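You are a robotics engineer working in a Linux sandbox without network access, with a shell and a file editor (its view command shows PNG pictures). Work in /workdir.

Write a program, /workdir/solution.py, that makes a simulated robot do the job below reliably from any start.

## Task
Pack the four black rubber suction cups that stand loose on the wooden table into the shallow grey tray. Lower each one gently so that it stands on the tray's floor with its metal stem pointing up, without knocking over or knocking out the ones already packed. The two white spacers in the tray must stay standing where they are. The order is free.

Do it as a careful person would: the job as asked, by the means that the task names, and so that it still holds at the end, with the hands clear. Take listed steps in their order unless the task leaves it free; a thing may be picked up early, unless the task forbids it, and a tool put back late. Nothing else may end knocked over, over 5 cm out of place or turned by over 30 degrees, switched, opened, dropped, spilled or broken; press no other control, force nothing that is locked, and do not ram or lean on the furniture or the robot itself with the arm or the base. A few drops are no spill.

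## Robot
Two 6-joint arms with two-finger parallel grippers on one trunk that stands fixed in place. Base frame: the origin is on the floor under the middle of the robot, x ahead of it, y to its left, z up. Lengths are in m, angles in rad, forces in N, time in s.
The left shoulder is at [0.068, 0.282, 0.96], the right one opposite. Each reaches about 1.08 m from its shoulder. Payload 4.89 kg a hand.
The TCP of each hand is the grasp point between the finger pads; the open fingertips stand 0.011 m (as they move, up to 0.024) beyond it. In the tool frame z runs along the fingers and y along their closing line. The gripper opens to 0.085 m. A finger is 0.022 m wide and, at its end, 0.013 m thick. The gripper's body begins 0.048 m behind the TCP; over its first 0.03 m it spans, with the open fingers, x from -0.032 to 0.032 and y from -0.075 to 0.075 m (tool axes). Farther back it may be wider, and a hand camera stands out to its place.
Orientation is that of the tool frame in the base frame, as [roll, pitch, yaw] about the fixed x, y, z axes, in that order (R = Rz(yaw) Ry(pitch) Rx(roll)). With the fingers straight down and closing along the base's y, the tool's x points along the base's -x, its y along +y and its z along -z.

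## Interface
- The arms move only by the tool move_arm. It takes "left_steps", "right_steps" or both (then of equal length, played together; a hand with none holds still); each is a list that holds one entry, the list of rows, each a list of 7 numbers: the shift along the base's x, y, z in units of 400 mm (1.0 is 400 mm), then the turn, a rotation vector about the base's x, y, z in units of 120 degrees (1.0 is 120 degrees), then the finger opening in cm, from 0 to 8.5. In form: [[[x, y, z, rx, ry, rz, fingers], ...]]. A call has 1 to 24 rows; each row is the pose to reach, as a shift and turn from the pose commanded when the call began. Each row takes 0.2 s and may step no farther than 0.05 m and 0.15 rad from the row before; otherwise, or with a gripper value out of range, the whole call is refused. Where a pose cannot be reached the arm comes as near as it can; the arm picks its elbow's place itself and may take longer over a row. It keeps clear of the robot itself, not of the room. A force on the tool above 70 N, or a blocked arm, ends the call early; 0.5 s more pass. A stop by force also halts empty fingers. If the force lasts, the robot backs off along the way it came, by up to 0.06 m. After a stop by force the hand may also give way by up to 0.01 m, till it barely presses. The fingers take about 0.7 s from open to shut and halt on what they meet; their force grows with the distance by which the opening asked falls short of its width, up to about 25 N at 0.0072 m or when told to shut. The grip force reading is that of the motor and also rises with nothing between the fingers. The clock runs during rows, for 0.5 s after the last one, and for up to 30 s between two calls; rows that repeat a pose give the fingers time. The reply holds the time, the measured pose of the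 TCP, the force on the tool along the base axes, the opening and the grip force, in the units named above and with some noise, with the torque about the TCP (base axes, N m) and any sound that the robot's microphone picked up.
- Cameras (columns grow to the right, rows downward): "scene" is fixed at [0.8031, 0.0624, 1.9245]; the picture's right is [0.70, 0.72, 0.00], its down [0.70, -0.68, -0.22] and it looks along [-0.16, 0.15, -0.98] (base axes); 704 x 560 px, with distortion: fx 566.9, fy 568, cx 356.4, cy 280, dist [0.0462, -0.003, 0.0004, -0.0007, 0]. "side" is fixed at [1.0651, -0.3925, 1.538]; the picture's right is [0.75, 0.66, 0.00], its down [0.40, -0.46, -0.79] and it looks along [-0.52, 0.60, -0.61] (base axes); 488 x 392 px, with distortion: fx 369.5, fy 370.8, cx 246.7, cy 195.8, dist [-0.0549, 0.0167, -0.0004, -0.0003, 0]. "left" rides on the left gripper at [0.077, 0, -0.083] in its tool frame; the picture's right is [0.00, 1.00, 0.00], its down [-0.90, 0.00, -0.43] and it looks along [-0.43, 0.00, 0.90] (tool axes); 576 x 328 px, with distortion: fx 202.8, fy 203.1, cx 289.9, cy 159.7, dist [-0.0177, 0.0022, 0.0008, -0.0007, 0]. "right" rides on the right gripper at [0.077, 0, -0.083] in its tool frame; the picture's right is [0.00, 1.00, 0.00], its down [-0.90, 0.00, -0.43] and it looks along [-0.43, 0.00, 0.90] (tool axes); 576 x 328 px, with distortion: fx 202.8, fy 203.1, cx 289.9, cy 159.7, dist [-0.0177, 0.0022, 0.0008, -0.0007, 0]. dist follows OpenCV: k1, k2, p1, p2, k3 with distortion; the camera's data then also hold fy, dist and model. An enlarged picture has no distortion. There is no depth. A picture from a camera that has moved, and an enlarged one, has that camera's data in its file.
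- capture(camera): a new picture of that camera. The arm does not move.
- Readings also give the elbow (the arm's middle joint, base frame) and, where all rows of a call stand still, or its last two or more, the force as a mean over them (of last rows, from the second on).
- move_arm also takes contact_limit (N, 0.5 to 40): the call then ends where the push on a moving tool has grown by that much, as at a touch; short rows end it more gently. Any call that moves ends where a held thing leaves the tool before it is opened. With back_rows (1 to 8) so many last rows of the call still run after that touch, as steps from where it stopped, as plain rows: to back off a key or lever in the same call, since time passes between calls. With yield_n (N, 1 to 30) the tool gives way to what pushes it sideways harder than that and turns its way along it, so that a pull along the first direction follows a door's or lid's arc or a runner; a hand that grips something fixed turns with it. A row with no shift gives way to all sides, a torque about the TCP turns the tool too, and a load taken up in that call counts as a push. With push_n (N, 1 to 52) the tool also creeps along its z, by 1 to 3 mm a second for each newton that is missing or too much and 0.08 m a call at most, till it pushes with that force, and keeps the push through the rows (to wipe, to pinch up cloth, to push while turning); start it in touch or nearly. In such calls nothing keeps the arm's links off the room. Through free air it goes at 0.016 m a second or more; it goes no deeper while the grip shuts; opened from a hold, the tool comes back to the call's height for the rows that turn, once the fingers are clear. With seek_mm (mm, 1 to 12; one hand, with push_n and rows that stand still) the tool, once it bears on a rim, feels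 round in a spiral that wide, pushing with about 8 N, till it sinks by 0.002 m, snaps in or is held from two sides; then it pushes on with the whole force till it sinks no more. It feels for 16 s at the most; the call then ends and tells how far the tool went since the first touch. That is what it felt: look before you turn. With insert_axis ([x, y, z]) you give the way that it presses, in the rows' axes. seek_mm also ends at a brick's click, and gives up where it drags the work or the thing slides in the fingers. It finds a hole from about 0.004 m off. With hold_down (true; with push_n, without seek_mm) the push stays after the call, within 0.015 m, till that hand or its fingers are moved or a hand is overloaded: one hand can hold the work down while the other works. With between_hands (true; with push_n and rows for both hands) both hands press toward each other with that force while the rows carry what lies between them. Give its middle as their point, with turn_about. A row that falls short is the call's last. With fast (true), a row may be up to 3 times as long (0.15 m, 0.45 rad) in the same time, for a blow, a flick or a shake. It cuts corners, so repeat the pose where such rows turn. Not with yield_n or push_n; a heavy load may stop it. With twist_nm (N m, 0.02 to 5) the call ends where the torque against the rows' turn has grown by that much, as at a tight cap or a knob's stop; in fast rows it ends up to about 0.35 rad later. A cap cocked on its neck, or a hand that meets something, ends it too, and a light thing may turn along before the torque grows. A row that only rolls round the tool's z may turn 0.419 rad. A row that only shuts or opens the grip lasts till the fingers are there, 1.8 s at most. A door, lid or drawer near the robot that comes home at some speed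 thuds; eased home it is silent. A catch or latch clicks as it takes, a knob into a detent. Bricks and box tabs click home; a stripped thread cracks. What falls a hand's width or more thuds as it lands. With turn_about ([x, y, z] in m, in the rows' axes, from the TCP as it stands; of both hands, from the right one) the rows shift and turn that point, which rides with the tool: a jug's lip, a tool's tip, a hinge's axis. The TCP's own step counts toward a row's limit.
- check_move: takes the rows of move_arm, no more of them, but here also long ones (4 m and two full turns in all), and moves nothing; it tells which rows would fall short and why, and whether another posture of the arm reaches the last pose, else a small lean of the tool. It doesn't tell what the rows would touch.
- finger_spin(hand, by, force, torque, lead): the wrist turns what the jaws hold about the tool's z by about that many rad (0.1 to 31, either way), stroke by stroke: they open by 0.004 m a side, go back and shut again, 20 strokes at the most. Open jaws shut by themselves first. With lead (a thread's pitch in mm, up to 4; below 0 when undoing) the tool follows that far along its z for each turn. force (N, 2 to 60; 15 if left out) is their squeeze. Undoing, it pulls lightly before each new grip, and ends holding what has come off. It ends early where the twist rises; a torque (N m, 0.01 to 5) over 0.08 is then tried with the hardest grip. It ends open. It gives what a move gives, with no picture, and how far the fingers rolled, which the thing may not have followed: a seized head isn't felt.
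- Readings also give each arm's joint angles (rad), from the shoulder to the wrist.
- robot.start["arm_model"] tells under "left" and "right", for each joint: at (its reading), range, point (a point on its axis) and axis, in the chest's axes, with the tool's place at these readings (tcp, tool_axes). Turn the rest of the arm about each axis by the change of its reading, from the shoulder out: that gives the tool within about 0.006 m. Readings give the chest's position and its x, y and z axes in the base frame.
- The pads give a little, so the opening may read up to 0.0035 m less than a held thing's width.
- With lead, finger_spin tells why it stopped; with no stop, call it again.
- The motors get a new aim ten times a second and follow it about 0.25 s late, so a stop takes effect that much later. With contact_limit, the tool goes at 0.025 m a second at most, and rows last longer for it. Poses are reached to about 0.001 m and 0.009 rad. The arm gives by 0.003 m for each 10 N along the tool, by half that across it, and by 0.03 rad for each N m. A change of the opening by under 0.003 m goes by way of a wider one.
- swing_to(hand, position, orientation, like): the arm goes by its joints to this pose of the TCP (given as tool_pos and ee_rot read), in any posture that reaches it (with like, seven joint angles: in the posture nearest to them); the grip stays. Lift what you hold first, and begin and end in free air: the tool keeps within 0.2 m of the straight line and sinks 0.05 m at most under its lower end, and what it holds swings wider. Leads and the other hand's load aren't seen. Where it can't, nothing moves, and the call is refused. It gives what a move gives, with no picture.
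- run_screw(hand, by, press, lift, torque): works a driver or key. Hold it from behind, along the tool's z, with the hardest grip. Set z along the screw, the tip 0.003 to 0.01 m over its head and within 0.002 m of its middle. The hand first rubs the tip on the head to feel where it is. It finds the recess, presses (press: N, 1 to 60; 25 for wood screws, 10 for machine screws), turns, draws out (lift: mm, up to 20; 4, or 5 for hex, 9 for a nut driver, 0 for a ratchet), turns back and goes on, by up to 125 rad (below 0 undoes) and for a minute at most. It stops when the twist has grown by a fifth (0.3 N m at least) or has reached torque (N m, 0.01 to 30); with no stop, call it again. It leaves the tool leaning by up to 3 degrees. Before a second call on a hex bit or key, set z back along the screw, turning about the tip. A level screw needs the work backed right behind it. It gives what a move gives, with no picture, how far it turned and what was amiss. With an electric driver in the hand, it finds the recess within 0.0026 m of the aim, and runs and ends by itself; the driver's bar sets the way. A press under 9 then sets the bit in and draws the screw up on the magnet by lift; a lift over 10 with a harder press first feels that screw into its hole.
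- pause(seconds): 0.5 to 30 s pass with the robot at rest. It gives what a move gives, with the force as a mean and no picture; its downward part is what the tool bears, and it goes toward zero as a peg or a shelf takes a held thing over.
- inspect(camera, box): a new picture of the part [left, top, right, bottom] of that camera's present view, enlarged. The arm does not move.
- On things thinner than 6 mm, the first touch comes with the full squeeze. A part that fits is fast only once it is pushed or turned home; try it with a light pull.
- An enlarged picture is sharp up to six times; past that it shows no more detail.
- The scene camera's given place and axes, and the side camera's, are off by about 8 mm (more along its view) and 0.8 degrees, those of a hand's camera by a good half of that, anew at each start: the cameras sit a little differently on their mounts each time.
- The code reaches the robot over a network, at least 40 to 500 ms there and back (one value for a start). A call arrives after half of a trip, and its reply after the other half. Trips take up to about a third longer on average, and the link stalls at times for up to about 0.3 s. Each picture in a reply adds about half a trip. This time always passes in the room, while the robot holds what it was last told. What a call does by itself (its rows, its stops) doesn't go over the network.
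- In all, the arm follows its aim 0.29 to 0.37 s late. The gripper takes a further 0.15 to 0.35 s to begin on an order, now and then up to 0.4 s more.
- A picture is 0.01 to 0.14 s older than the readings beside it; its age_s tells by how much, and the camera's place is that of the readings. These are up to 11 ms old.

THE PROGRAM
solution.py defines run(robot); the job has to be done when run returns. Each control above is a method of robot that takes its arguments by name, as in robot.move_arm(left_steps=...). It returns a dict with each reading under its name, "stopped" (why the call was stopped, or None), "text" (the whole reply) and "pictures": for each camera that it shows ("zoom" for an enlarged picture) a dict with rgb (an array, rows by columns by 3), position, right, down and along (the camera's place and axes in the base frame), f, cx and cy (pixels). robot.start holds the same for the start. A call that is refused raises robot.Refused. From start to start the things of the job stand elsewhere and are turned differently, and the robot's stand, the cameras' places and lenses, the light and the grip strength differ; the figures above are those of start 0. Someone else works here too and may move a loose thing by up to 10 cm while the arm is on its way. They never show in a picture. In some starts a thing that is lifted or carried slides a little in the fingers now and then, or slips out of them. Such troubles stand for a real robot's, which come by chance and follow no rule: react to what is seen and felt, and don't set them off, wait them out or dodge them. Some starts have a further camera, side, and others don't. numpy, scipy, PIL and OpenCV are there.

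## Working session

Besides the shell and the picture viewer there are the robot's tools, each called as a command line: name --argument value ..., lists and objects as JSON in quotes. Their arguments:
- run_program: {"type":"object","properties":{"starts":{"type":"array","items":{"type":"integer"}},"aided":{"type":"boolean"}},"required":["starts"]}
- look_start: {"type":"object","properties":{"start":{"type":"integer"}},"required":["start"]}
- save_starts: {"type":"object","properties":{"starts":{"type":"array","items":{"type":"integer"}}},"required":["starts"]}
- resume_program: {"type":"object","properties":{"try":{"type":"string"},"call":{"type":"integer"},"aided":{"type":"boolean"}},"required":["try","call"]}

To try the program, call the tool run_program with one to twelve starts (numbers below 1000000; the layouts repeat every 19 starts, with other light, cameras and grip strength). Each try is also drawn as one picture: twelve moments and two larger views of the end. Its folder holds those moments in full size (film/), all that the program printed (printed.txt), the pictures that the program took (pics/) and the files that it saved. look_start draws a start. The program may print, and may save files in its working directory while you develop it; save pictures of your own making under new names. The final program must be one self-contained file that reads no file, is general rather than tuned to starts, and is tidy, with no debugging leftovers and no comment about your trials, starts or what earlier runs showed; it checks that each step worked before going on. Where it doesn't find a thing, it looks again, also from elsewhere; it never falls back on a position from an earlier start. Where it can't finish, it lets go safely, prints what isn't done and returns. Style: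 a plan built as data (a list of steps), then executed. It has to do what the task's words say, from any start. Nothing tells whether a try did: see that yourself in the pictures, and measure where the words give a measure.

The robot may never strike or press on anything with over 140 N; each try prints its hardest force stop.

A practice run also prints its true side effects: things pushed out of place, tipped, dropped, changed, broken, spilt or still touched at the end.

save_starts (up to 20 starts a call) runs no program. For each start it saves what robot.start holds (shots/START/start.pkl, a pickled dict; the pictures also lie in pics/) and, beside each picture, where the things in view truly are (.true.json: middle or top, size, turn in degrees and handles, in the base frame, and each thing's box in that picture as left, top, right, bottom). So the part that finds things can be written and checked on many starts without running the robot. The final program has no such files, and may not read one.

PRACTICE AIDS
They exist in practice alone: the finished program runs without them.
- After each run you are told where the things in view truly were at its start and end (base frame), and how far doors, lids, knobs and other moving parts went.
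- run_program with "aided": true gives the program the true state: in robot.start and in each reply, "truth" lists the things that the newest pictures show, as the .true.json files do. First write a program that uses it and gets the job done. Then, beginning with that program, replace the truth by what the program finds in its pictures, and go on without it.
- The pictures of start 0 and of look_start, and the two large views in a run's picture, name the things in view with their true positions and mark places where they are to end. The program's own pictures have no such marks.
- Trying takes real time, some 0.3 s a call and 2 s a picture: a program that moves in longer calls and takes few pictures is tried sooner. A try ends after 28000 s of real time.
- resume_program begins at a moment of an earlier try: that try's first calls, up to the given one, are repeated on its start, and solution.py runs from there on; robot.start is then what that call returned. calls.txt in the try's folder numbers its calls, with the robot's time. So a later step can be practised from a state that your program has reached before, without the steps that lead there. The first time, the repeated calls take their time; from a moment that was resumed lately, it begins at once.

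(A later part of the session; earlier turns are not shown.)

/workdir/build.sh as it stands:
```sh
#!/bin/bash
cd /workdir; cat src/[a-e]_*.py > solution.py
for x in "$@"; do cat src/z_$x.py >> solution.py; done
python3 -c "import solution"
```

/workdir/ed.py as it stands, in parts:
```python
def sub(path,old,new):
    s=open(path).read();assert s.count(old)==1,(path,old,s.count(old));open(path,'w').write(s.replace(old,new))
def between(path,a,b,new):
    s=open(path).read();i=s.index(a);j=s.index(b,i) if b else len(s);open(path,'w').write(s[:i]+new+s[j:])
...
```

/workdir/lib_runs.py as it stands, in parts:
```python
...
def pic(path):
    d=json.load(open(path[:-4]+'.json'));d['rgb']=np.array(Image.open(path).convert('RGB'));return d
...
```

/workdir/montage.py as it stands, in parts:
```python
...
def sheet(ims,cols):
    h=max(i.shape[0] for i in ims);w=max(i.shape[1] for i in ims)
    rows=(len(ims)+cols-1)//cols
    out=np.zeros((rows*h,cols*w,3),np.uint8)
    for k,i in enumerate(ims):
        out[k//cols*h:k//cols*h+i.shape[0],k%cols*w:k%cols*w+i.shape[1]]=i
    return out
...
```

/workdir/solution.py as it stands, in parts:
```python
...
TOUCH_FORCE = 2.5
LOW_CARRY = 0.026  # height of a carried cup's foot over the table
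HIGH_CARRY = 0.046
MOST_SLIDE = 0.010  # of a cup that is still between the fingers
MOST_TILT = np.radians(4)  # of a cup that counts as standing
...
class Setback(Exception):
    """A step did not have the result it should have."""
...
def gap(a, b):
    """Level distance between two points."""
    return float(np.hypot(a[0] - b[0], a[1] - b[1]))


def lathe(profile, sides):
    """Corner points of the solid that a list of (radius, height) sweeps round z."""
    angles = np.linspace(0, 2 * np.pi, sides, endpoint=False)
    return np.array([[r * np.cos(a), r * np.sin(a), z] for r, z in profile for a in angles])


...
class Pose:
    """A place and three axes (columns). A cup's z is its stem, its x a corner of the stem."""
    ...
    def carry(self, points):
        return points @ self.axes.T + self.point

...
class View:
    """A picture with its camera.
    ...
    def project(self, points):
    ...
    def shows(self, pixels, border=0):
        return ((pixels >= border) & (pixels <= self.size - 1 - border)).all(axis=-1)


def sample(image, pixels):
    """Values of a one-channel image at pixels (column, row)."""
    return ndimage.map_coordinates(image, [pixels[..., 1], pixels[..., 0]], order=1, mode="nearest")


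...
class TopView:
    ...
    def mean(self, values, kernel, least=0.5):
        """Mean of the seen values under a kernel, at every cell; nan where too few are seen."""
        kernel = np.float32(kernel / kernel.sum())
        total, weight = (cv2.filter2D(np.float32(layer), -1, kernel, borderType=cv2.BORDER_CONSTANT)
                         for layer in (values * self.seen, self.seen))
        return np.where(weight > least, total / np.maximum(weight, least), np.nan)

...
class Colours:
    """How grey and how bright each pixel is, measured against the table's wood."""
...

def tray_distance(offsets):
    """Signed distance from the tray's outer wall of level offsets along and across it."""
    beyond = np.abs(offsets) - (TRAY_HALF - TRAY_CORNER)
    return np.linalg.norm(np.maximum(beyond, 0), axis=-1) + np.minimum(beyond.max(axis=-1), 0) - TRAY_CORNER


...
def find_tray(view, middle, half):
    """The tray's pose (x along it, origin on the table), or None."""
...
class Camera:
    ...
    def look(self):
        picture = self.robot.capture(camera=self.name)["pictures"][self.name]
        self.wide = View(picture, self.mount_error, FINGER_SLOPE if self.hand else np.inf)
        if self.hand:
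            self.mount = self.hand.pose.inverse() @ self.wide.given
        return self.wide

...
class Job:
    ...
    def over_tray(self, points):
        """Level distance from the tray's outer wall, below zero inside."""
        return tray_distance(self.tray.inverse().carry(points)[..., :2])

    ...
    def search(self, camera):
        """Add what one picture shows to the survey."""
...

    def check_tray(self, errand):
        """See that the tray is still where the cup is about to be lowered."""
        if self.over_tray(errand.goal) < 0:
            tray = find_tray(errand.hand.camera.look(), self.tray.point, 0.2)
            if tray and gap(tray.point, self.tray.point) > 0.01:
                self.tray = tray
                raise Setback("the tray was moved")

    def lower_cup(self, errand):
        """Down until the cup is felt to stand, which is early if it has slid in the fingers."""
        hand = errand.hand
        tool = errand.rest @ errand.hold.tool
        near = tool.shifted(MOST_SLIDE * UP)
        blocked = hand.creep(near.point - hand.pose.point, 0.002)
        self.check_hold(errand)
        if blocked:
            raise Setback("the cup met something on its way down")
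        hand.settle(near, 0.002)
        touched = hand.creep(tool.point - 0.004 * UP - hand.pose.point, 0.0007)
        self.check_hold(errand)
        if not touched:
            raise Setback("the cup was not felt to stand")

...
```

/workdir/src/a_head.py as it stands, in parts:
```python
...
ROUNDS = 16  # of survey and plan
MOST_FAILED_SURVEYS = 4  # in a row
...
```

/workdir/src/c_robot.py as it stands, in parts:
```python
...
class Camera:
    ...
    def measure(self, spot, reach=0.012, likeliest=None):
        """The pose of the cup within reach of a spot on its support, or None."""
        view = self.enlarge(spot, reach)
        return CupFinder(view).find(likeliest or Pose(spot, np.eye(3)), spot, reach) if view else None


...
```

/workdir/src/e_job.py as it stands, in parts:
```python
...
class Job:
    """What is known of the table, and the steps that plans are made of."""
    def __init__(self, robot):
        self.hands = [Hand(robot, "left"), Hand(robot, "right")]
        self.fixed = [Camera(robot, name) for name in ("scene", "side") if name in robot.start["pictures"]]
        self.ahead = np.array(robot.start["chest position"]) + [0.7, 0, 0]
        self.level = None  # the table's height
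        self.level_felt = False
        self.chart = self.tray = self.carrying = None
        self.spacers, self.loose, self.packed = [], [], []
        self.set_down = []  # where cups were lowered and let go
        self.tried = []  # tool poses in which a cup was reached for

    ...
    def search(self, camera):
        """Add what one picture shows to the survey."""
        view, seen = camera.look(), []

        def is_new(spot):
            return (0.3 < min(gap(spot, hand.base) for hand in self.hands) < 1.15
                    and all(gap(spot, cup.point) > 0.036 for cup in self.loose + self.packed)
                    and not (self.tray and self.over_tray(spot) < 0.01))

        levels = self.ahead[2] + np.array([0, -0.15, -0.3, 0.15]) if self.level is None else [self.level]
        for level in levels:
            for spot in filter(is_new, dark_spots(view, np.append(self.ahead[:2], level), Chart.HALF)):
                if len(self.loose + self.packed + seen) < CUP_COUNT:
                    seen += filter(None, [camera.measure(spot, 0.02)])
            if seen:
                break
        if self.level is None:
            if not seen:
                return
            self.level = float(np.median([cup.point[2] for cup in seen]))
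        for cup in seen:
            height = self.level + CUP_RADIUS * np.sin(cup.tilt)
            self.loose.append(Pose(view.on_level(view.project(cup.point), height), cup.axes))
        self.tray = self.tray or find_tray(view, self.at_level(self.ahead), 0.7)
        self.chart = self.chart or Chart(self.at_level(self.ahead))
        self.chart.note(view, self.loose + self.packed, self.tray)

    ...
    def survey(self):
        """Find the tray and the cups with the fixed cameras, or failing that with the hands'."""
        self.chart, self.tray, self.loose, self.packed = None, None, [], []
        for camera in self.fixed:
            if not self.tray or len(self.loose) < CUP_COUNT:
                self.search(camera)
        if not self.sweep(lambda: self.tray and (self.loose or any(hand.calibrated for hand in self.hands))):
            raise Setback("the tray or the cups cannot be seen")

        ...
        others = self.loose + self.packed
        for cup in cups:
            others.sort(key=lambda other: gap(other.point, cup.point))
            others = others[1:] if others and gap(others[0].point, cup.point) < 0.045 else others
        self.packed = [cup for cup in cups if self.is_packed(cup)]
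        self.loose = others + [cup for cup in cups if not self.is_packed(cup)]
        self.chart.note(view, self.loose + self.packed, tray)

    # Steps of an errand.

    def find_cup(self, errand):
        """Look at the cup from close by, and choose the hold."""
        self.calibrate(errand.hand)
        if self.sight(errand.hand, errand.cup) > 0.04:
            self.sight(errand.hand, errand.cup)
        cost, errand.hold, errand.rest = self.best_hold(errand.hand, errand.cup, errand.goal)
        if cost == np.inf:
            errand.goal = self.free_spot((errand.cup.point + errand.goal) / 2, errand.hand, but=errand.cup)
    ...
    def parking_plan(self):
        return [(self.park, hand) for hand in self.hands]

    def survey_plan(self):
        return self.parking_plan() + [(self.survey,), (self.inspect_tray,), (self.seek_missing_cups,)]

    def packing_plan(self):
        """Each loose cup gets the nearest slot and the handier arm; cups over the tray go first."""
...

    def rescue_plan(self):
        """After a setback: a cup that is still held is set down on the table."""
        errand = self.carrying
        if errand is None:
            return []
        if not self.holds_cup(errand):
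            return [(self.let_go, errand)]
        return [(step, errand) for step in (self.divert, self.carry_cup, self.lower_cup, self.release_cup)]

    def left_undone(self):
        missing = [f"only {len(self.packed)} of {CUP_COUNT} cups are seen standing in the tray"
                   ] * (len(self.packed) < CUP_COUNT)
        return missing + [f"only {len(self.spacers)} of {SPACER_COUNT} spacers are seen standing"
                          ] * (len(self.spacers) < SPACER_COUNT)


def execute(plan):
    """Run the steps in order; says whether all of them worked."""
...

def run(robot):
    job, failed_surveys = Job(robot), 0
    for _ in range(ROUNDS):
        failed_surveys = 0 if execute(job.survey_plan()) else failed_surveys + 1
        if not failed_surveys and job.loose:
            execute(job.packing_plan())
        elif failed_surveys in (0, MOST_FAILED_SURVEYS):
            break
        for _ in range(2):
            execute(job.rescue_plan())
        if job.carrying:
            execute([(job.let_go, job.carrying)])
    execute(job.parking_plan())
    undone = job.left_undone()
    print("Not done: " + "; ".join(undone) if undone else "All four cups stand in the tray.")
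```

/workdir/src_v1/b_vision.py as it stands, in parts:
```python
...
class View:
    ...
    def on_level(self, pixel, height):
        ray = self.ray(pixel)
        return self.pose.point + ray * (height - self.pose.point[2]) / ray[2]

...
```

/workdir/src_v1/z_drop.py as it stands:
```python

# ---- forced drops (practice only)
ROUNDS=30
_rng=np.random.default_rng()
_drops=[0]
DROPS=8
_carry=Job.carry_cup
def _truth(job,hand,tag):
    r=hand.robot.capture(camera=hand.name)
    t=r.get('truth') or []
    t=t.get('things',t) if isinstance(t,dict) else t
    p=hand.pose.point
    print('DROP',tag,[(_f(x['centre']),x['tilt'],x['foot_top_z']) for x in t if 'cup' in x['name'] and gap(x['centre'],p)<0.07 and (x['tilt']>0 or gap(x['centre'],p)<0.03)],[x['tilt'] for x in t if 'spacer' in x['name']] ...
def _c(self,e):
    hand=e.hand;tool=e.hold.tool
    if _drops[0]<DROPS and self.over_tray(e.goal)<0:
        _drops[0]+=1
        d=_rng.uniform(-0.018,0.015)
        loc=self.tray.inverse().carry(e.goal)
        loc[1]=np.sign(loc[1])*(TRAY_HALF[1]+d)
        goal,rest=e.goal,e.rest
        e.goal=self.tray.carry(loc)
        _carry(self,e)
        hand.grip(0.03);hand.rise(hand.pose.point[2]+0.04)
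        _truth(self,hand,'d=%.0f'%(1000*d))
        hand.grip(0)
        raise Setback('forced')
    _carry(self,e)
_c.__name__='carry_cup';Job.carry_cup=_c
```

```bash
cd /workdir && cut -c1-260 runs/012_start28/trace.txt; ls runs/012_start28; grep -n "stopped\|touch" runs/012_start28/calls.txt | cut -c1-260 | head -30
```

```text
    measure scene [850.0, -51.8, 960.1] -> [849.5, -59.2, 933.9] t0.6 y40 q1.00
    measure scene [850.0, 14.2, 960.1] -> [850.0, 10.0, 934.8] t0.3 y20 q1.00
    measure scene [600.0, 296.2, 960.1] -> [589.8, 302.7, 937.7] t0.9 y48 q1.00
    measure scene [764.0, 392.2, 960.1] -> [761.8, 400.0, 937.4] t0.8 y40 q1.00
survey clock 6.3 cpu 4.0 level 0.9361 tray [747.9, 90.7, 936.1] 90.5 spacers [] loose [[849.6, -58.6], [850.0, 10.2], [589.4, 302.9], [761.7, 400.3]] packed 0
    measure left [593.4, 296.9, 936.1] -> [599.1, 296.4, 923.1] t1.0 y48 q1.00
    measure left [593.1, 296.4, 936.1] -> [594.6, 292.8, 923.2] t1.0 y48 q1.00
    measure left [596.6, 298.8, 936.1] -> [599.8, 301.3, 923.0] t0.9 y46 q1.00
feel_level clock 46.5 cpu 0.1 left [640.3, 382.2, 1012.7] w9.0 F[-0.7, -0.1, 0.0] level 0.9202 tray [747.9, 90.7, 920.2] 90.5 spacers [] loose [[849.6, -58.6], [850.0, 10.2], [599.8, 301.3], [761.7, 400.3]] packed 0
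calibrate clock 46.5 cpu 1.6 left [640.3, 382.2, 1012.7] w9.0 F[-0.7, -0.1, 0.0] mount [2.3, -7.1, -0.7, 3.5, 0.1, 0.6]
inspect_tray clock 50.2 cpu 2.5 level 0.9202 tray [750.2, 86.3, 920.2] 90.4 spacers [[774.2, 171.3], [725.2, 1.3]] loose [[849.6, -58.6], [850.0, 10.2], [592.2, 300.2], [761.7, 400.3]] packed 0
packing_plan clock 50.2 cpu 3.9
    measure left [763.7, 396.3, 920.2] -> [765.4, 396.3, 920.6] t0.8 y40 q1.00
find_cup clock 59.3 cpu 0.6 left [800.0, 399.4, 1033.2] w29.7 F[0.5, 0.1, 0.7] w10 slant 0 lean 0 goal [768.1, 105.0, 924.2] stretch 0.781 0.867
    measure left [765.4, 396.3, 920.2] -> [764.8, 396.8, 921.5] t0.3 y40 q1.00
    measure left [764.8, 396.8, 920.2] -> [764.6, 397.0, 921.8] t0.2 y38 q0.98
reach_for_cup clock 68.0 cpu 0.5 left [765.4, 397.2, 963.3] w29.7 F[1.0, -0.2, 0.2] err [0.8, 0.2, -0.1]
take_cup clock 71.0 cpu 0.0 left [765.3, 397.5, 963.0] w10.5 F[-0.8, -0.4, 0.1]
    route [[765, 398, 946], [699, 271, 946], [658, 187, 946], [650, 136, 946], [684, 111, 946], [768, 105, 946]] max z 0.946
carry_cup clock 81.9 cpu 0.4 left [768.6, 105.1, 989.3] w10.5 F[-0.1, -0.3, -0.1]
check_tray clock 81.9 cpu 0.5 left [768.6, 105.1, 989.3] w10.5 F[-0.1, -0.3, -0.1]
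lower_cup clock 90.3 cpu 0.0 left [767.9, 104.8, 966.6] w10.5 F[0.5, 0.2, -0.1] err [-0.6, -0.1, -0.4]
release_cup clock 95.1 cpu 0.0 left [768.1, 104.9, 1016.7] w26.4 F[0.0, 0.6, -0.4]
    measure left [768.1, 105.0, 924.2] -> [767.8, 104.6, 925.6] t0.7 y36 q1.00
confirm_cup clock 95.1 cpu 0.3 left [768.1, 104.9, 1016.7] w26.4 F[0.0, 0.6, -0.4]
    measure left [844.0, 8.2, 920.2] -> [849.4, 5.6, 921.9] t0.6 y22 q1.00
find_cup clock 98.9 cpu 0.5 left [847.1, 11.9, 1038.8] w30.7 F[-1.2, -0.2, 0.0] w10 slant 0 lean 10 goal [732.3, 65.7, 924.2] stretch 0.947 0.789
    measure left [849.4, 5.6, 920.2] -> [849.8, 6.0, 921.8] t0.5 y24 q1.00
    measure left [849.8, 6.0, 920.2] -> [849.6, 6.2, 921.8] t0.5 y22 q1.00
reach_for_cup clock 107.3 cpu 0.4 left [846.5, 8.3, 964.7] w30.7 F[0.8, -0.1, 0.0] err [0.2, -0.5, 0.8]
take_cup clock 110.2 cpu 0.0 left [846.5, 8.2, 964.7] w10.5 F[-0.2, -0.2, 0.4]
    route [[849, 6, 946], [837, 22, 946], [808, 32, 946], [774, 40, 946], [745, 50, 946], [732, 66, 946]] max z 0.946
carry_cup clock 116.7 cpu 0.5 left [728.5, 67.0, 990.6] w10.5 F[-0.2, 0.3, 0.0]
check_tray clock 116.7 cpu 0.5 left [728.5, 67.0, 990.6] w10.5 F[-0.2, 0.3, 0.0]
lower_cup clock 124.9 cpu 0.0 left [729.3, 67.6, 968.6] w10.5 F[0.0, 1.0, 1.3] err [0.2, 0.2, -0.1]
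release_cup clock 129.5 cpu 0.0 left [729.3, 67.7, 1018.4] w26.3 F[0.4, -0.5, -0.6]
    measure left [732.3, 65.7, 924.2] -> [732.5, 65.4, 925.9] t0.4 y30 q1.00
confirm_cup clock 129.5 cpu 0.2 left [729.3, 67.7, 1018.4] w26.3 F[0.4, -0.5, -0.6]
    measure left [590.2, 300.2, 920.2] -> [592.3, 300.0, 920.4] t0.8 y48 q1.00
find_cup clock 133.7 cpu 0.6 left [628.7, 291.3, 1033.3] w30.6 F[-0.2, -0.4, 0.2] w10 slant 0 lean 0 goal [731.5, 143.5, 924.2] stretch 0.601 0.811
    measure left [592.3, 300.0, 920.2] -> [591.4, 300.6, 921.8] t0.7 y48 q1.00
    measure left [591.4, 300.6, 920.2] -> [591.5, 300.9, 921.6] t0.4 y48 q0.97
reach_for_cup clock 145.2 cpu 0.4 left [591.6, 301.7, 963.4] w30.6 F[0.2, 0.2, -0.4] err [0.1, 0.8, 0.0]
take_cup clock 147.1 cpu 0.0 left [591.6, 301.7, 963.4] w10.2 F[-0.6, -0.3, 0.0]
    route [[592, 302, 946], [632, 265, 946], [641, 223, 946], [644, 184, 946], [666, 155, 946], [731, 144, 946]] max z 0.946
carry_cup clock 154.3 cpu 0.2 left [731.7, 142.8, 989.8] w10.2 F[-1.5, 0.1, -0.1]
check_tray clock 154.3 cpu 0.3 left [731.7, 142.8, 989.8] w10.2 F[-1.5, 0.1, -0.1]
lower_cup clock 162.4 cpu 0.0 left [731.3, 143.9, 967.5] w10.2 F[-0.4, 0.0, 1.1] err [-0.3, 0.4, 0.1]
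release_cup clock 167.2 cpu 0.0 left [731.4, 144.0, 1016.8] w26.6 F[-0.1, 0.0, -0.1]
    measure left [731.5, 143.5, 924.2] -> [731.2, 143.4, 925.8] t0.9 y50 q1.00
confirm_cup clock 167.2 cpu 0.2 left [731.4, 144.0, 1016.8] w26.6 F[-0.1, 0.0, -0.1]
    measure left [841.6, -58.6, 920.2] -> [848.2, -63.1, 921.8] t0.3 y42 q1.00
find_cup clock 171.3 cpu 0.6 left [828.7, -46.6, 1037.1] w30.3 F[-0.1, 0.0, 0.0] w10 slant 0 lean 20 goal [769.0, 27.2, 924.2] stretch 0.928 0.794
    measure left [848.2, -63.1, 920.2] -> [847.9, -63.2, 921.6] t0.5 y40 q1.00
    measure left [847.9, -63.2, 920.2] -> [848.0, -62.9, 921.5] t0.6 y40 q1.00
reach_for_cup clock 179.9 cpu 0.3 left [840.2, -60.4, 964.1] w30.3 F[-0.3, 0.0, -0.5] err [0.1, -0.1, 0.4]
take_cup clock 182.8 cpu 0.0 left [840.1, -60.4, 964.2] w10.3 F[1.0, -0.9, 0.5]
    route [[848, -63, 946], [845, -11, 946], [837, 12, 946], [823, 17, 946], [800, 18, 946], [769, 27, 946]] max z 0.946
carry_cup clock 189.1 cpu 0.3 left [760.1, 28.9, 990.0] w10.3 F[-0.5, -0.1, 0.1]
check_tray clock 189.1 cpu 0.5 left [760.1, 28.9, 990.0] w10.3 F[-0.5, -0.1, 0.1]
lower_cup clock 192.3 cpu 0.0 left [761.1, 29.1, 985.6] w10.3 F[0.5, -0.7, 1.3] err [0.1, -0.1, 17.4]
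lower_cup: the cup met something on its way down
divert clock 192.3 cpu 0.0 left [761.1, 29.1, 985.6] w10.3 F[0.5, -0.7, 1.3]
    route [[769, 27, 966], [661, 43, 962], [617, 84, 946], [615, 138, 946], [631, 193, 946], [641, 239, 946]] max z 0.966
carry_cup clock 200.3 cpu 0.4 left [633.4, 240.9, 989.3] w10.3 F[0.2, -0.2, -0.7]
lower_cup clock 207.7 cpu 0.0 left [633.0, 241.6, 964.3] w10.3 F[0.4, -0.2, -0.7] err [-0.2, 0.0, 0.1]
release_cup clock 212.3 cpu 0.0 left [632.8, 241.6, 1014.1] w26.4 F[0.2, -0.2, -0.8]
    measure scene [764.0, 106.2, 920.2] -> [767.1, 108.2, 939.7] t0.5 y38 q1.00
    measure scene [756.0, 52.2, 920.2] -> [759.1, 54.4, 940.1] t0.6 y34 q1.00
    measure scene [728.0, 146.2, 920.2] -> [730.6, 146.8, 940.4] t0.7 y52 q1.00
    measure scene [638.0, 240.2, 920.2] -> [639.8, 241.1, 936.8] t0.8 y40 q1.00
survey clock 216.2 cpu 3.5 level 0.9202 tray [746.8, 89.6, 920.2] 90.5 spacers [[774.2, 171.3], [725.2, 1.3]] loose [[765.0, 107.2], [756.8, 52.2], [727.6, 146.6], [635.8, 242.6]] packed 0
    measure left [764.3, 102.5, 924.2] -> [767.9, 104.1, 924.7] t0.6 y36 q1.00
    measure left [756.3, 50.5, 924.2] -> [759.7, 50.1, 924.7] t0.8 y32 q1.00
    measure left [728.3, 140.5, 924.2] -> [731.3, 142.7, 924.3] t0.5 y52 q1.00
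inspect_tray clock 227.5 cpu 1.2 level 0.9202 tray [750.3, 86.5, 920.2] 90.4 spacers [[774.3, 171.5], [725.3, 1.5]] loose [[635.8, 242.6], [759.7, 50.1]] packed 2
packing_plan clock 227.5 cpu 1.5
    measure left [755.7, 52.1, 924.2] -> [759.3, 50.3, 924.9] t0.4 y30 q1.00
find_cup clock 235.6 cpu 0.6 left [774.3, 42.4, 1043.4] w30.4 F[-0.2, 0.0, -0.1] w10 slant 0 lean 0 goal [769.2, 26.8, 924.2] stretch 0.884 0.909
    measure left [759.3, 50.3, 924.2] -> [759.2, 51.1, 925.9] t0.3 y32 q1.00
    measure left [759.2, 51.1, 924.2] -> [759.1, 51.1, 925.5] t0.3 y32 q0.98
reach_for_cup clock 244.1 cpu 0.4 left [759.6, 50.6, 966.8] w30.4 F[-0.4, -0.3, -0.6] err [0.5, -0.5, -0.6]
take_cup clock 246.9 cpu 0.0 left [759.6, 50.6, 967.1] w10.2 F[-0.3, 0.5, -0.2]
    route [[759, 51, 946], [768, 41, 946], [771, 34, 946], [771, 30, 946], [770, 27, 946], [769, 27, 946]] max z 0.946
carry_cup clock 252.9 cpu 0.2 left [770.4, 27.3, 989.6] w10.2 F[-0.3, -0.4, -0.6]
check_tray clock 252.9 cpu 0.3 left [770.4, 27.3, 989.6] w10.2 F[-0.3, -0.4, -0.6]
lower_cup clock 261.1 cpu 0.0 left [769.6, 26.6, 966.8] w10.2 F[0.0, -0.4, -0.2] err [-0.3, -0.1, -0.3]
release_cup clock 265.7 cpu 0.0 left [769.4, 26.6, 1016.6] w26.5 F[-0.6, 0.7, -0.2]
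    measure left [769.2, 26.8, 924.2] -> [768.6, 26.5, 925.9] t0.9 y48 q1.00
confirm_cup clock 265.7 cpu 0.2 left [769.4, 26.6, 1016.6] w26.5 F[-0.6, 0.7, -0.2]
    measure left [639.8, 238.6, 920.2] -> [641.8, 238.0, 920.5] t0.8 y42 q1.00
find_cup clock 269.8 cpu 0.6 left [671.1, 232.8, 1033.7] w30.4 F[0.0, 0.1, -0.3] w10 slant 0 lean 0 goal [732.2, 64.8, 924.2] stretch 0.671 0.850
    measure left [641.8, 238.0, 920.2] -> [641.4, 238.8, 921.6] t0.5 y42 q1.00
    measure left [641.4, 238.8, 920.2] -> [641.4, 239.1, 921.7] t0.4 y42 q0.98
reach_for_cup clock 280.9 cpu 0.4 left [641.5, 239.4, 963.6] w30.4 F[-0.1, 0.1, -0.5] err [0.1, 0.3, 0.2]
take_cup clock 283.0 cpu 0.0 left [641.4, 239.4, 963.6] w10.3 F[0.4, 0.2, -0.2]
    route [[641, 239, 946], [641, 146, 946], [645, 93, 946], [658, 70, 946], [685, 64, 946], [732, 65, 946]] max z 0.946
carry_cup clock 290.2 cpu 0.3 left [732.4, 65.4, 989.0] w10.3 F[-0.2, -1.0, -0.3]
check_tray clock 290.2 cpu 0.4 left [732.4, 65.4, 989.0] w10.3 F[-0.2, -1.0, -0.3]
lower_cup clock 298.3 cpu 0.0 left [732.0, 64.2, 967.5] w10.3 F[-0.3, -0.4, 0.3] err [-0.3, -0.6, -0.1]
release_cup clock 302.9 cpu 0.0 left [732.5, 64.4, 1017.4] w26.6 F[-0.4, 0.2, -0.4]
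    measure left [732.2, 64.8, 924.2] -> [731.7, 64.3, 925.5] t0.7 y32 q1.00
confirm_cup clock 302.9 cpu 0.2 left [732.5, 64.4, 1017.4] w26.6 F[-0.4, 0.2, -0.4]
    measure scene [728.0, 66.2, 920.2] -> [731.7, 67.9, 940.4] t0.7 y32 q1.00
    measure scene [764.0, 106.2, 920.2] -> [766.7, 108.0, 939.8] t0.3 y34 q1.00
    measure scene [766.0, 26.2, 920.2] -> [768.8, 30.1, 939.4] t0.6 y50 q1.00
    measure scene [728.0, 144.2, 920.2] -> [730.2, 146.6, 940.3] t0.7 y52 q1.00
survey clock 308.5 cpu 4.5 level 0.9202 tray [746.4, 89.3, 920.2] 90.4 spacers [[774.3, 171.5], [725.3, 1.5]] loose [[728.7, 66.0], [764.6, 107.0], [766.7, 27.5], [727.2, 146.4]] packed 0
    measure left [766.0, 26.3, 924.2] -> [769.7, 25.9, 925.5] t0.7 y50 q1.00
    measure left [764.0, 102.3, 924.2] -> [767.8, 103.8, 925.0] t0.6 y36 q1.00
    measure left [728.0, 140.3, 924.2] -> [731.3, 142.5, 924.6] t0.5 y54 q1.00
    measure left [730.0, 62.3, 924.2] -> [732.6, 63.7, 924.9] t0.8 y32 q1.00
inspect_tray clock 320.9 cpu 1.9 level 0.9202 tray [750.0, 86.3, 920.2] 90.3 spacers [[774.0, 171.3], [725.0, 1.3]] loose [] packed 4
All four cups stand in the tray.
calls.txt
film
film.png
pics
printed.txt
solution.py
trace.txt
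```

```bash
cd /workdir && cut -c1-200 runs/012_start28/calls.txt | sed -n 30,100p; ls runs/012_start28/pics | grep png | tr '\n' ' '; cat montage.py
```

```text
30 68.5 s inspect
31 71.0 s move_arm
32 74.0 s move_arm
33 78.0 s move_arm
34 81.9 s move_arm
35 82.3 s capture
36 85.6 s move_arm
37 90.3 s move_arm
38 92.4 s move_arm
39 95.1 s move_arm
40 95.6 s inspect
41 98.9 s move_arm
42 99.3 s capture
43 100.0 s inspect
44 103.8 s move_arm
45 104.2 s inspect
46 107.3 s move_arm
47 107.7 s inspect
48 110.2 s move_arm
49 113.3 s move_arm
50 116.7 s move_arm
51 117.1 s capture
52 120.1 s move_arm
53 124.9 s move_arm
54 126.8 s move_arm
55 129.5 s move_arm
56 129.9 s inspect
57 133.7 s move_arm
58 134.1 s capture
59 134.8 s inspect
60 138.3 s move_arm
61 138.8 s inspect
62 142.1 s move_arm
63 142.5 s inspect
64 145.2 s move_arm
65 147.1 s move_arm
66 150.2 s move_arm
67 154.3 s move_arm
68 154.7 s capture
69 157.8 s move_arm
70 162.4 s move_arm
71 164.5 s move_arm
72 167.2 s move_arm
73 167.6 s inspect
74 171.3 s move_arm
75 171.7 s capture
76 172.4 s inspect
77 176.2 s move_arm
78 176.6 s inspect
79 179.9 s move_arm
80 180.3 s inspect
81 182.8 s move_arm
82 185.8 s move_arm
83 189.1 s move_arm
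84 189.6 s capture
85 192.3 s move_arm
86 195.4 s move_arm
87 200.3 s move_arm
88 203.1 s move_arm
89 207.7 s move_arm
90 209.6 s move_arm
91 212.3 s move_arm
92 216.2 s move_arm
93 216.7 s capture
94 218.2 s inspect
95 219.1 s inspect
96 219.9 s inspect
97 220.9 s inspect
98 227.5 s move_arm
99 227.9 s capture
100 229.1 s inspect
000_left.png 000_right.png 000_scene.png 000_side.png 004_scene.png 005_zoom.png 006_zoom.png 007_zoom.png 008_zoom.png 011_left.png 012_zoom.png 014_left.png 016_zoom.png 020_left.png 021_zoom.png 030_left.png 033_left.png 034_zoom.png 036_zoom.png 039_zoom.png 046_left.png 053_zoom.png 056_left.png 057_zoom.png 059_zoom.png 062_zoom.png 067_left.png 074_zoom.png 076_left.png 078_zoom.png 080_zoom.png 083_zoom.png 089_left.png 095_zoom.png 098_left.png 099_zoom.png 101_zoom.png 103_zoom.png 108_left.png 119_scene.png 120_zoom.png 121_zoom.png 122_zoom.png 123_zoom.png 125_left.png 126_zoom.png 128_zoom.png 129_zoom.png 131_left.png 132_zoom.png 134_zoom.png 137_zoom.png 141_left.png 147_zoom.png 149_left.png 150_zoom.png 152_zoom.png 155_zoom.png 160_left.png 166_zoom.png 168_scene.png 169_zoom.png 170_zoom.png 171_zoom.png 172_zoom.png 174_left.png 175_zoom.png 176_zoom.png 177_zoom.png 178_zoom.png import pickle,sys,numpy as np,cv2
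def sheet(ims,cols):
    h=max(i.shape[0] for i in ims);w=max(i.shape[1] for i in ims)
    rows=(len(ims)+cols-1)//cols
    out=np.zeros((rows*h,cols*w,3),np.uint8)
    for k,i in enumerate(ims):
        out[k//cols*h:k//cols*h+i.shape[0],k%cols*w:k%cols*w+i.shape[1]]=i
    return out
if __name__=='__main__':
    for name,ss in (('a',range(0,6)),('b',range(6,12)),('c',range(12,19))):
        ims=[]
        for s in ss:
            d=pickle.load(open(f'shots/{s}/start.pkl','rb'))
            im=d['pictures']['scene']['rgb'][...,::-1].copy()
            cv2.putText(im,str(s),(10,30),0,1,(0,0,255),2)
            ims.append(im)
        cv2.imwrite(f'view/scene_{name}.png',sheet(ims,3))
```

```bash
cd /workdir && python3 -c "
import cv2
from montage import sheet
ims=[]
for n in ['076','089','098','108']:
    im=cv2.imread(f'runs/012_start28/pics/{n}_left.png');cv2.putText(im,n,(10,30),0,1,(0,0,255),2);ims.append(im)
cv2.imwrite('view/m.png',sheet(ims,2))"
```

```text
(no output)
```

View /workdir/view/m.png

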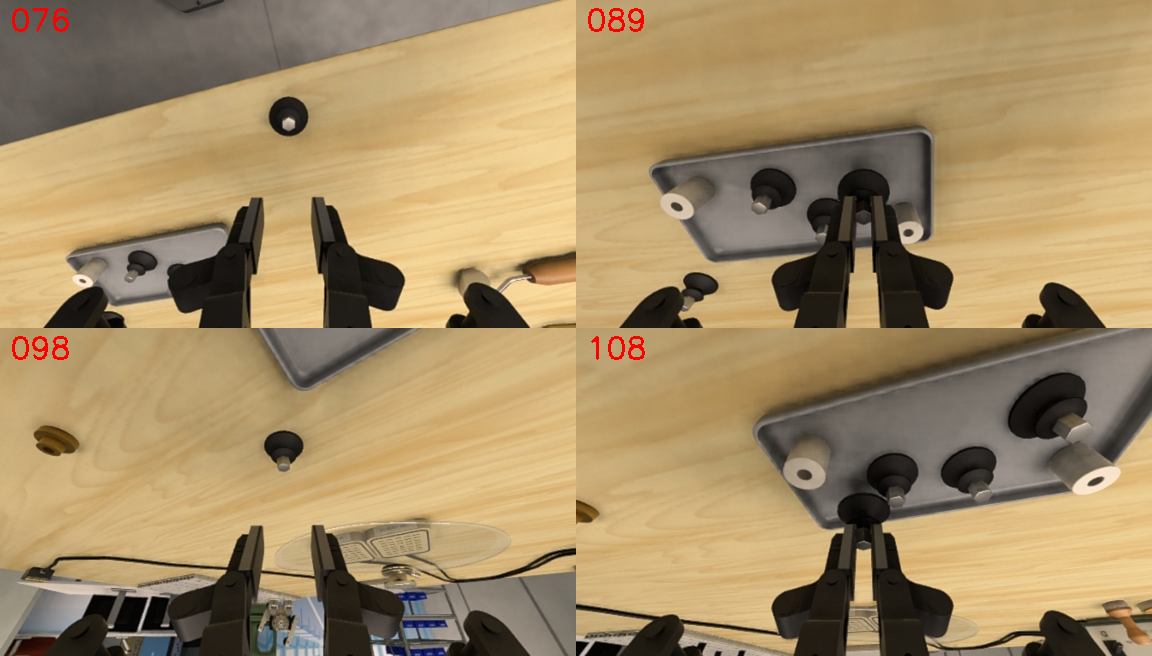

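```bash
cd /workdir && cp -r src src_v2 && cat src/z_drop.py; cat ed.py; cat lib_runs.py; cat runs/012_start28/pics/108_left.json | head -c 900
```

```text
# ---- forced drops (practice only)
ROUNDS=30
_rng=np.random.default_rng()
_drops=[0]
DROPS=6
_carry=Job.carry_cup
def _truth(job,hand,tag):
    r=hand.robot.capture(camera=hand.name)
    t=r.get('truth') or []
    t=t.get('things',t) if isinstance(t,dict) else t
    p=hand.pose.point
    print('DROP',tag,[(_f(x['centre']),x['tilt'],x['foot_top_z']) for x in t if 'cup' in x['name'] and gap(x['centre'],p)<0.07 and (x['tilt']>0 or gap(x['centre'],p)<0.03)],[x['tilt'] for x in t if 'spacer' in x['name']])
def _c(self,e):
    hand=e.hand;tool=e.hold.tool
    if _drops[0]<DROPS and self.over_tray(e.goal)<0:
        _drops[0]+=1
        d=_rng.uniform(-0.018,0.015)
        loc=self.tray.inverse().carry(e.goal)
        loc[1]=np.sign(loc[1])*(TRAY_HALF[1]+d)
        goal,rest=e.goal,e.rest
        e.goal=self.tray.carry(loc)
        _carry(self,e)
        hand.grip(0.03);hand.rise(hand.pose.point[2]+0.04)
        _truth(self,hand,'d=%.0f'%(1000*d))
        hand.grip(0)
        raise Setback('forced')
    _carry(self,e)
_c.__name__='carry_cup';Job.carry_cup=_c
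def sub(path,old,new):
    s=open(path).read();assert s.count(old)==1,(path,old,s.count(old));open(path,'w').write(s.replace(old,new))
def between(path,a,b,new):
    s=open(path).read();i=s.index(a);j=s.index(b,i) if b else len(s);open(path,'w').write(s[:i]+new+s[j:])
A,B,C,D,E=['src/%s.py'%n for n in 'a_head b_vision c_robot d_plan e_job'.split()]
import re,json,glob,numpy as np,cv2
from PIL import Image
def pic(path):
    d=json.load(open(path[:-4]+'.json'));d['rgb']=np.array(Image.open(path).convert('RGB'));return d
def zooms(run):
    "pair zoom pictures with trace lines"
    zs=sorted(glob.glob(run+'/pics/*_zoom.png'));out=[];k=0
    for l in open(run+'/trace.txt'):
        if l.startswith('    measure') and not(l.rstrip().endswith('q0.00') and False):
            out.append((zs[k],l.strip()));k+=1
        elif l.startswith('check_slot clock'):
            out.append((zs[k],l.strip()));k+=1
    assert k==len(zs),(run,k,len(zs))
    return out
{"position": [0.6625, 0.0525, 1.0415], "right": [0.2423, 0.9702, 0.0001], "down": [0.6789, -0.1696, 0.7144], "along": [0.6931, -0.173, -0.6997], "f": 202.8, "cx": 289.9, "cy": 159.7, "fy": 203.1, "dist": [-0.0177, 0.0022, 0.0008, -0.0007, 0], "model": "radial", "age_s": 0.056}
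```

```bash
cd /workdir && python3 - <<'EOF'
from ed import *
sub(A,"LOW_CARRY = 0.026  # height of a carried cup's foot over the table\nHIGH_CARRY = 0.046\n",
"LOW_CARRY = 0.035  # height of a carried cup's foot over the table: just above the other stems\nHIGH_CARRY = 0.046  # where it has to pass close to something\n")
sub(B,'''def tray_distance(offsets):''','''def bared_share(view, cup):
    """How much of the place of a cup's skirt is seen to be bright, as it is when the cup is gone."""
    pixels = view.project(cup.carry(lathe([(0.015, 0.004)], 24)))
    return np.mean(view.shows(pixels) & (sample(Colours(view).bright, pixels) > 0.42))


def tray_distance(offsets):''')
between(E,"    def check_tray(self, errand):","    def lower_cup(",'''    def check_tray(self, errand):
        """See that the tray and the packed cups are still in their places before a cup joins them."""
        if self.over_tray(errand.goal) > 0:
            return
        view = errand.hand.camera.look()
        tray = find_tray(view, self.tray.point, 0.2)
        if tray and gap(tray.point, self.tray.point) > 0.01:
            self.tray = tray
            raise Setback("the tray was moved")
        if any(bared_share(view, cup) > 0.6 for cup in self.packed):
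            raise Setback("a packed cup was moved")

''')
EOF
./build.sh dev
cat > t_gone.py <<'EOF'
import sys,re,glob,numpy as np,json
import solution as S
from lib_runs import pic
for run in sorted(glob.glob(sys.argv[1])):
    wides=[(p,json.load(open(p[:-4]+'.json'))) for p in sorted(glob.glob(run+'/pics/*_left.png')+glob.glob(run+'/pics/*_right.png'))]
    mount={};packed=[];last=None;k=0;out=[]
    for l in open(run+'/trace.txt'):
        m=re.search(r'-> (\[.*?\])',l)
        if m: last=np.array(eval(m.group(1)))/1000
        if l.startswith('calibrate'): mount[l.split()[5]]=np.array(eval(re.search(r'mount (\[.*?\])',l).group(1)))/1000
        if l.startswith('confirm_cup'): packed.append(last)
        if l.startswith('check_tray clock'):
            h=l.split()[5];tcp=np.array(eval(re.search(r'(\[.*?\])',l).group(1)))/1000
            for j in range(k,len(wides)):
                p,d=wides[j]
                if h in p and abs(np.linalg.norm(np.array(d['position'])-tcp)-np.hypot(.077,.083))<0.001: k=j+1;break
            else: continue
            v=S.View(pic(p),mount[h])
            b=S.Colours(v).bright
            out.append([ '%.2f/%.2f'%(S.bared_share(v,S.Pose(c,np.eye(3))),np.median(S.sample(b,v.project(c+S.lathe([(0.015,0.004)],24))))) for c in packed])
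    print(run,out)
EOF
python3 t_gone.py 'runs/012*'
```

```text
runs/012_start19 [[], ['0.08/0.19'], ['0.00/0.15', '0.04/0.16'], ['0.00/0.18', '0.17/0.16', '0.00/0.17']]
runs/012_start20 [[], ['0.08/0.15'], ['0.12/0.20', '0.04/0.21']]
runs/012_start21 [[], ['0.12/0.24'], ['0.08/0.17', '0.12/0.14'], ['0.08/0.23', '0.17/0.20', '0.04/0.23']]
runs/012_start22 [[], ['0.04/0.21'], ['0.08/0.21', '0.08/0.17'], ['0.00/0.21', '0.12/0.18', '0.00/0.18']]
runs/012_start23 [[], ['0.12/0.21'], ['0.08/0.17', '0.08/0.18'], ['0.17/0.20', '0.00/0.16', '0.12/0.19']]
runs/012_start24 [[], ['0.00/0.19'], ['0.04/0.23', '0.17/0.21'], ['0.12/0.18', '0.12/0.15', '0.04/0.15']]
runs/012_start25 [[], ['0.12/0.23'], ['0.00/0.19', '0.08/0.14'], ['0.12/0.22', '0.12/0.20', '0.12/0.21']]
runs/012_start26 [[], ['0.00/0.20'], ['0.08/0.20', '0.08/0.16'], ['0.00/0.19', '0.12/0.17', '0.00/0.17']]
runs/012_start27 [[], ['0.12/0.15'], ['0.17/0.20', '0.12/0.22'], ['0.17/0.18', '0.00/0.15', '0.04/0.19']]
runs/012_start28 [[], ['0.04/0.21'], ['0.17/0.18', '0.12/0.18'], ['0.00/0.22', '0.75/0.58', '0.08/0.19'], ['0.17/0.19', '1.00/0.66', '0.17/0.19'], ['0.12/0.19', '0.25/0.18', '0.12/0.19', '0.08/0.18']]
runs/012_start29 [[], ['0.12/0.20'], ['0.12/0.19', '0.08/0.16'], ['0.12/0.24', '0.12/0.20', '0.17/0.22']]
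runs/012_start30 [[], ['0.04/0.23'], ['0.12/0.20', '0.08/0.18'], ['0.12/0.19', '0.12/0.17', '0.08/0.18']]
```

```bash
cd /workdir && python3 - <<'EOF'
from ed import *
sub(E,"bared_share(view, cup) > 0.6","bared_share(view, cup) > 0.5")
sub(E,"""        self.set_down = []  # where""","""        self.overview = []  # (fixed camera, where it saw a cup) of the last survey
        self.set_down = []  # where""")
sub(E,"""            self.loose.append(Pose(view.on_level(view.project(cup.point), height), cup.axes))
""","""            self.loose.append(Pose(view.on_level(view.project(cup.point), height), cup.axes))
            if not camera.hand:
                self.overview.append((camera, self.loose[-1].point))
""")
sub(E,"self.chart, self.tray, self.loose, self.packed = None, None, [], []","self.chart, self.tray, self.loose, self.packed, self.overview = None, None, [], [], []")
sub(E,"""    # Steps of an errand.
""",'''    def confirm_overview(self):
        """With the hands parked, the fixed cameras must show the cups where the survey had them."""
        for camera, spot in self.overview:
            if not camera.measure(spot, 0.004):
                self.packed = [cup for cup in self.packed if gap(cup.point, spot) > 0.025]
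                raise Setback("a packed cup was moved")

    # Steps of an errand.
''')
sub(E,"""    def rescue_plan(self):""","""    def closing_plan(self):
        return self.parking_plan() + [(self.confirm_overview,)]

    def rescue_plan(self):""")
between(E,"def run(robot):",None,'''def run(robot):
    job, failed_surveys = Job(robot), 0
    for _ in range(ROUNDS):
        if not execute(job.survey_plan()):
            failed_surveys += 1
            if failed_surveys == MOST_FAILED_SURVEYS:
                break
        elif job.loose:
            failed_surveys = 0
            execute(job.packing_plan())
            for _ in range(2):
                execute(job.rescue_plan())
            if job.carrying:
                execute([(job.let_go, job.carrying)])
        elif execute(job.closing_plan()):
            break
    execute(job.parking_plan())
    undone = job.left_undone()
    print("Not done: " + "; ".join(undone) if undone else "All four cups stand in the tray.")
''')
EOF
./build.sh dev drop
```

```text
(no output)
```

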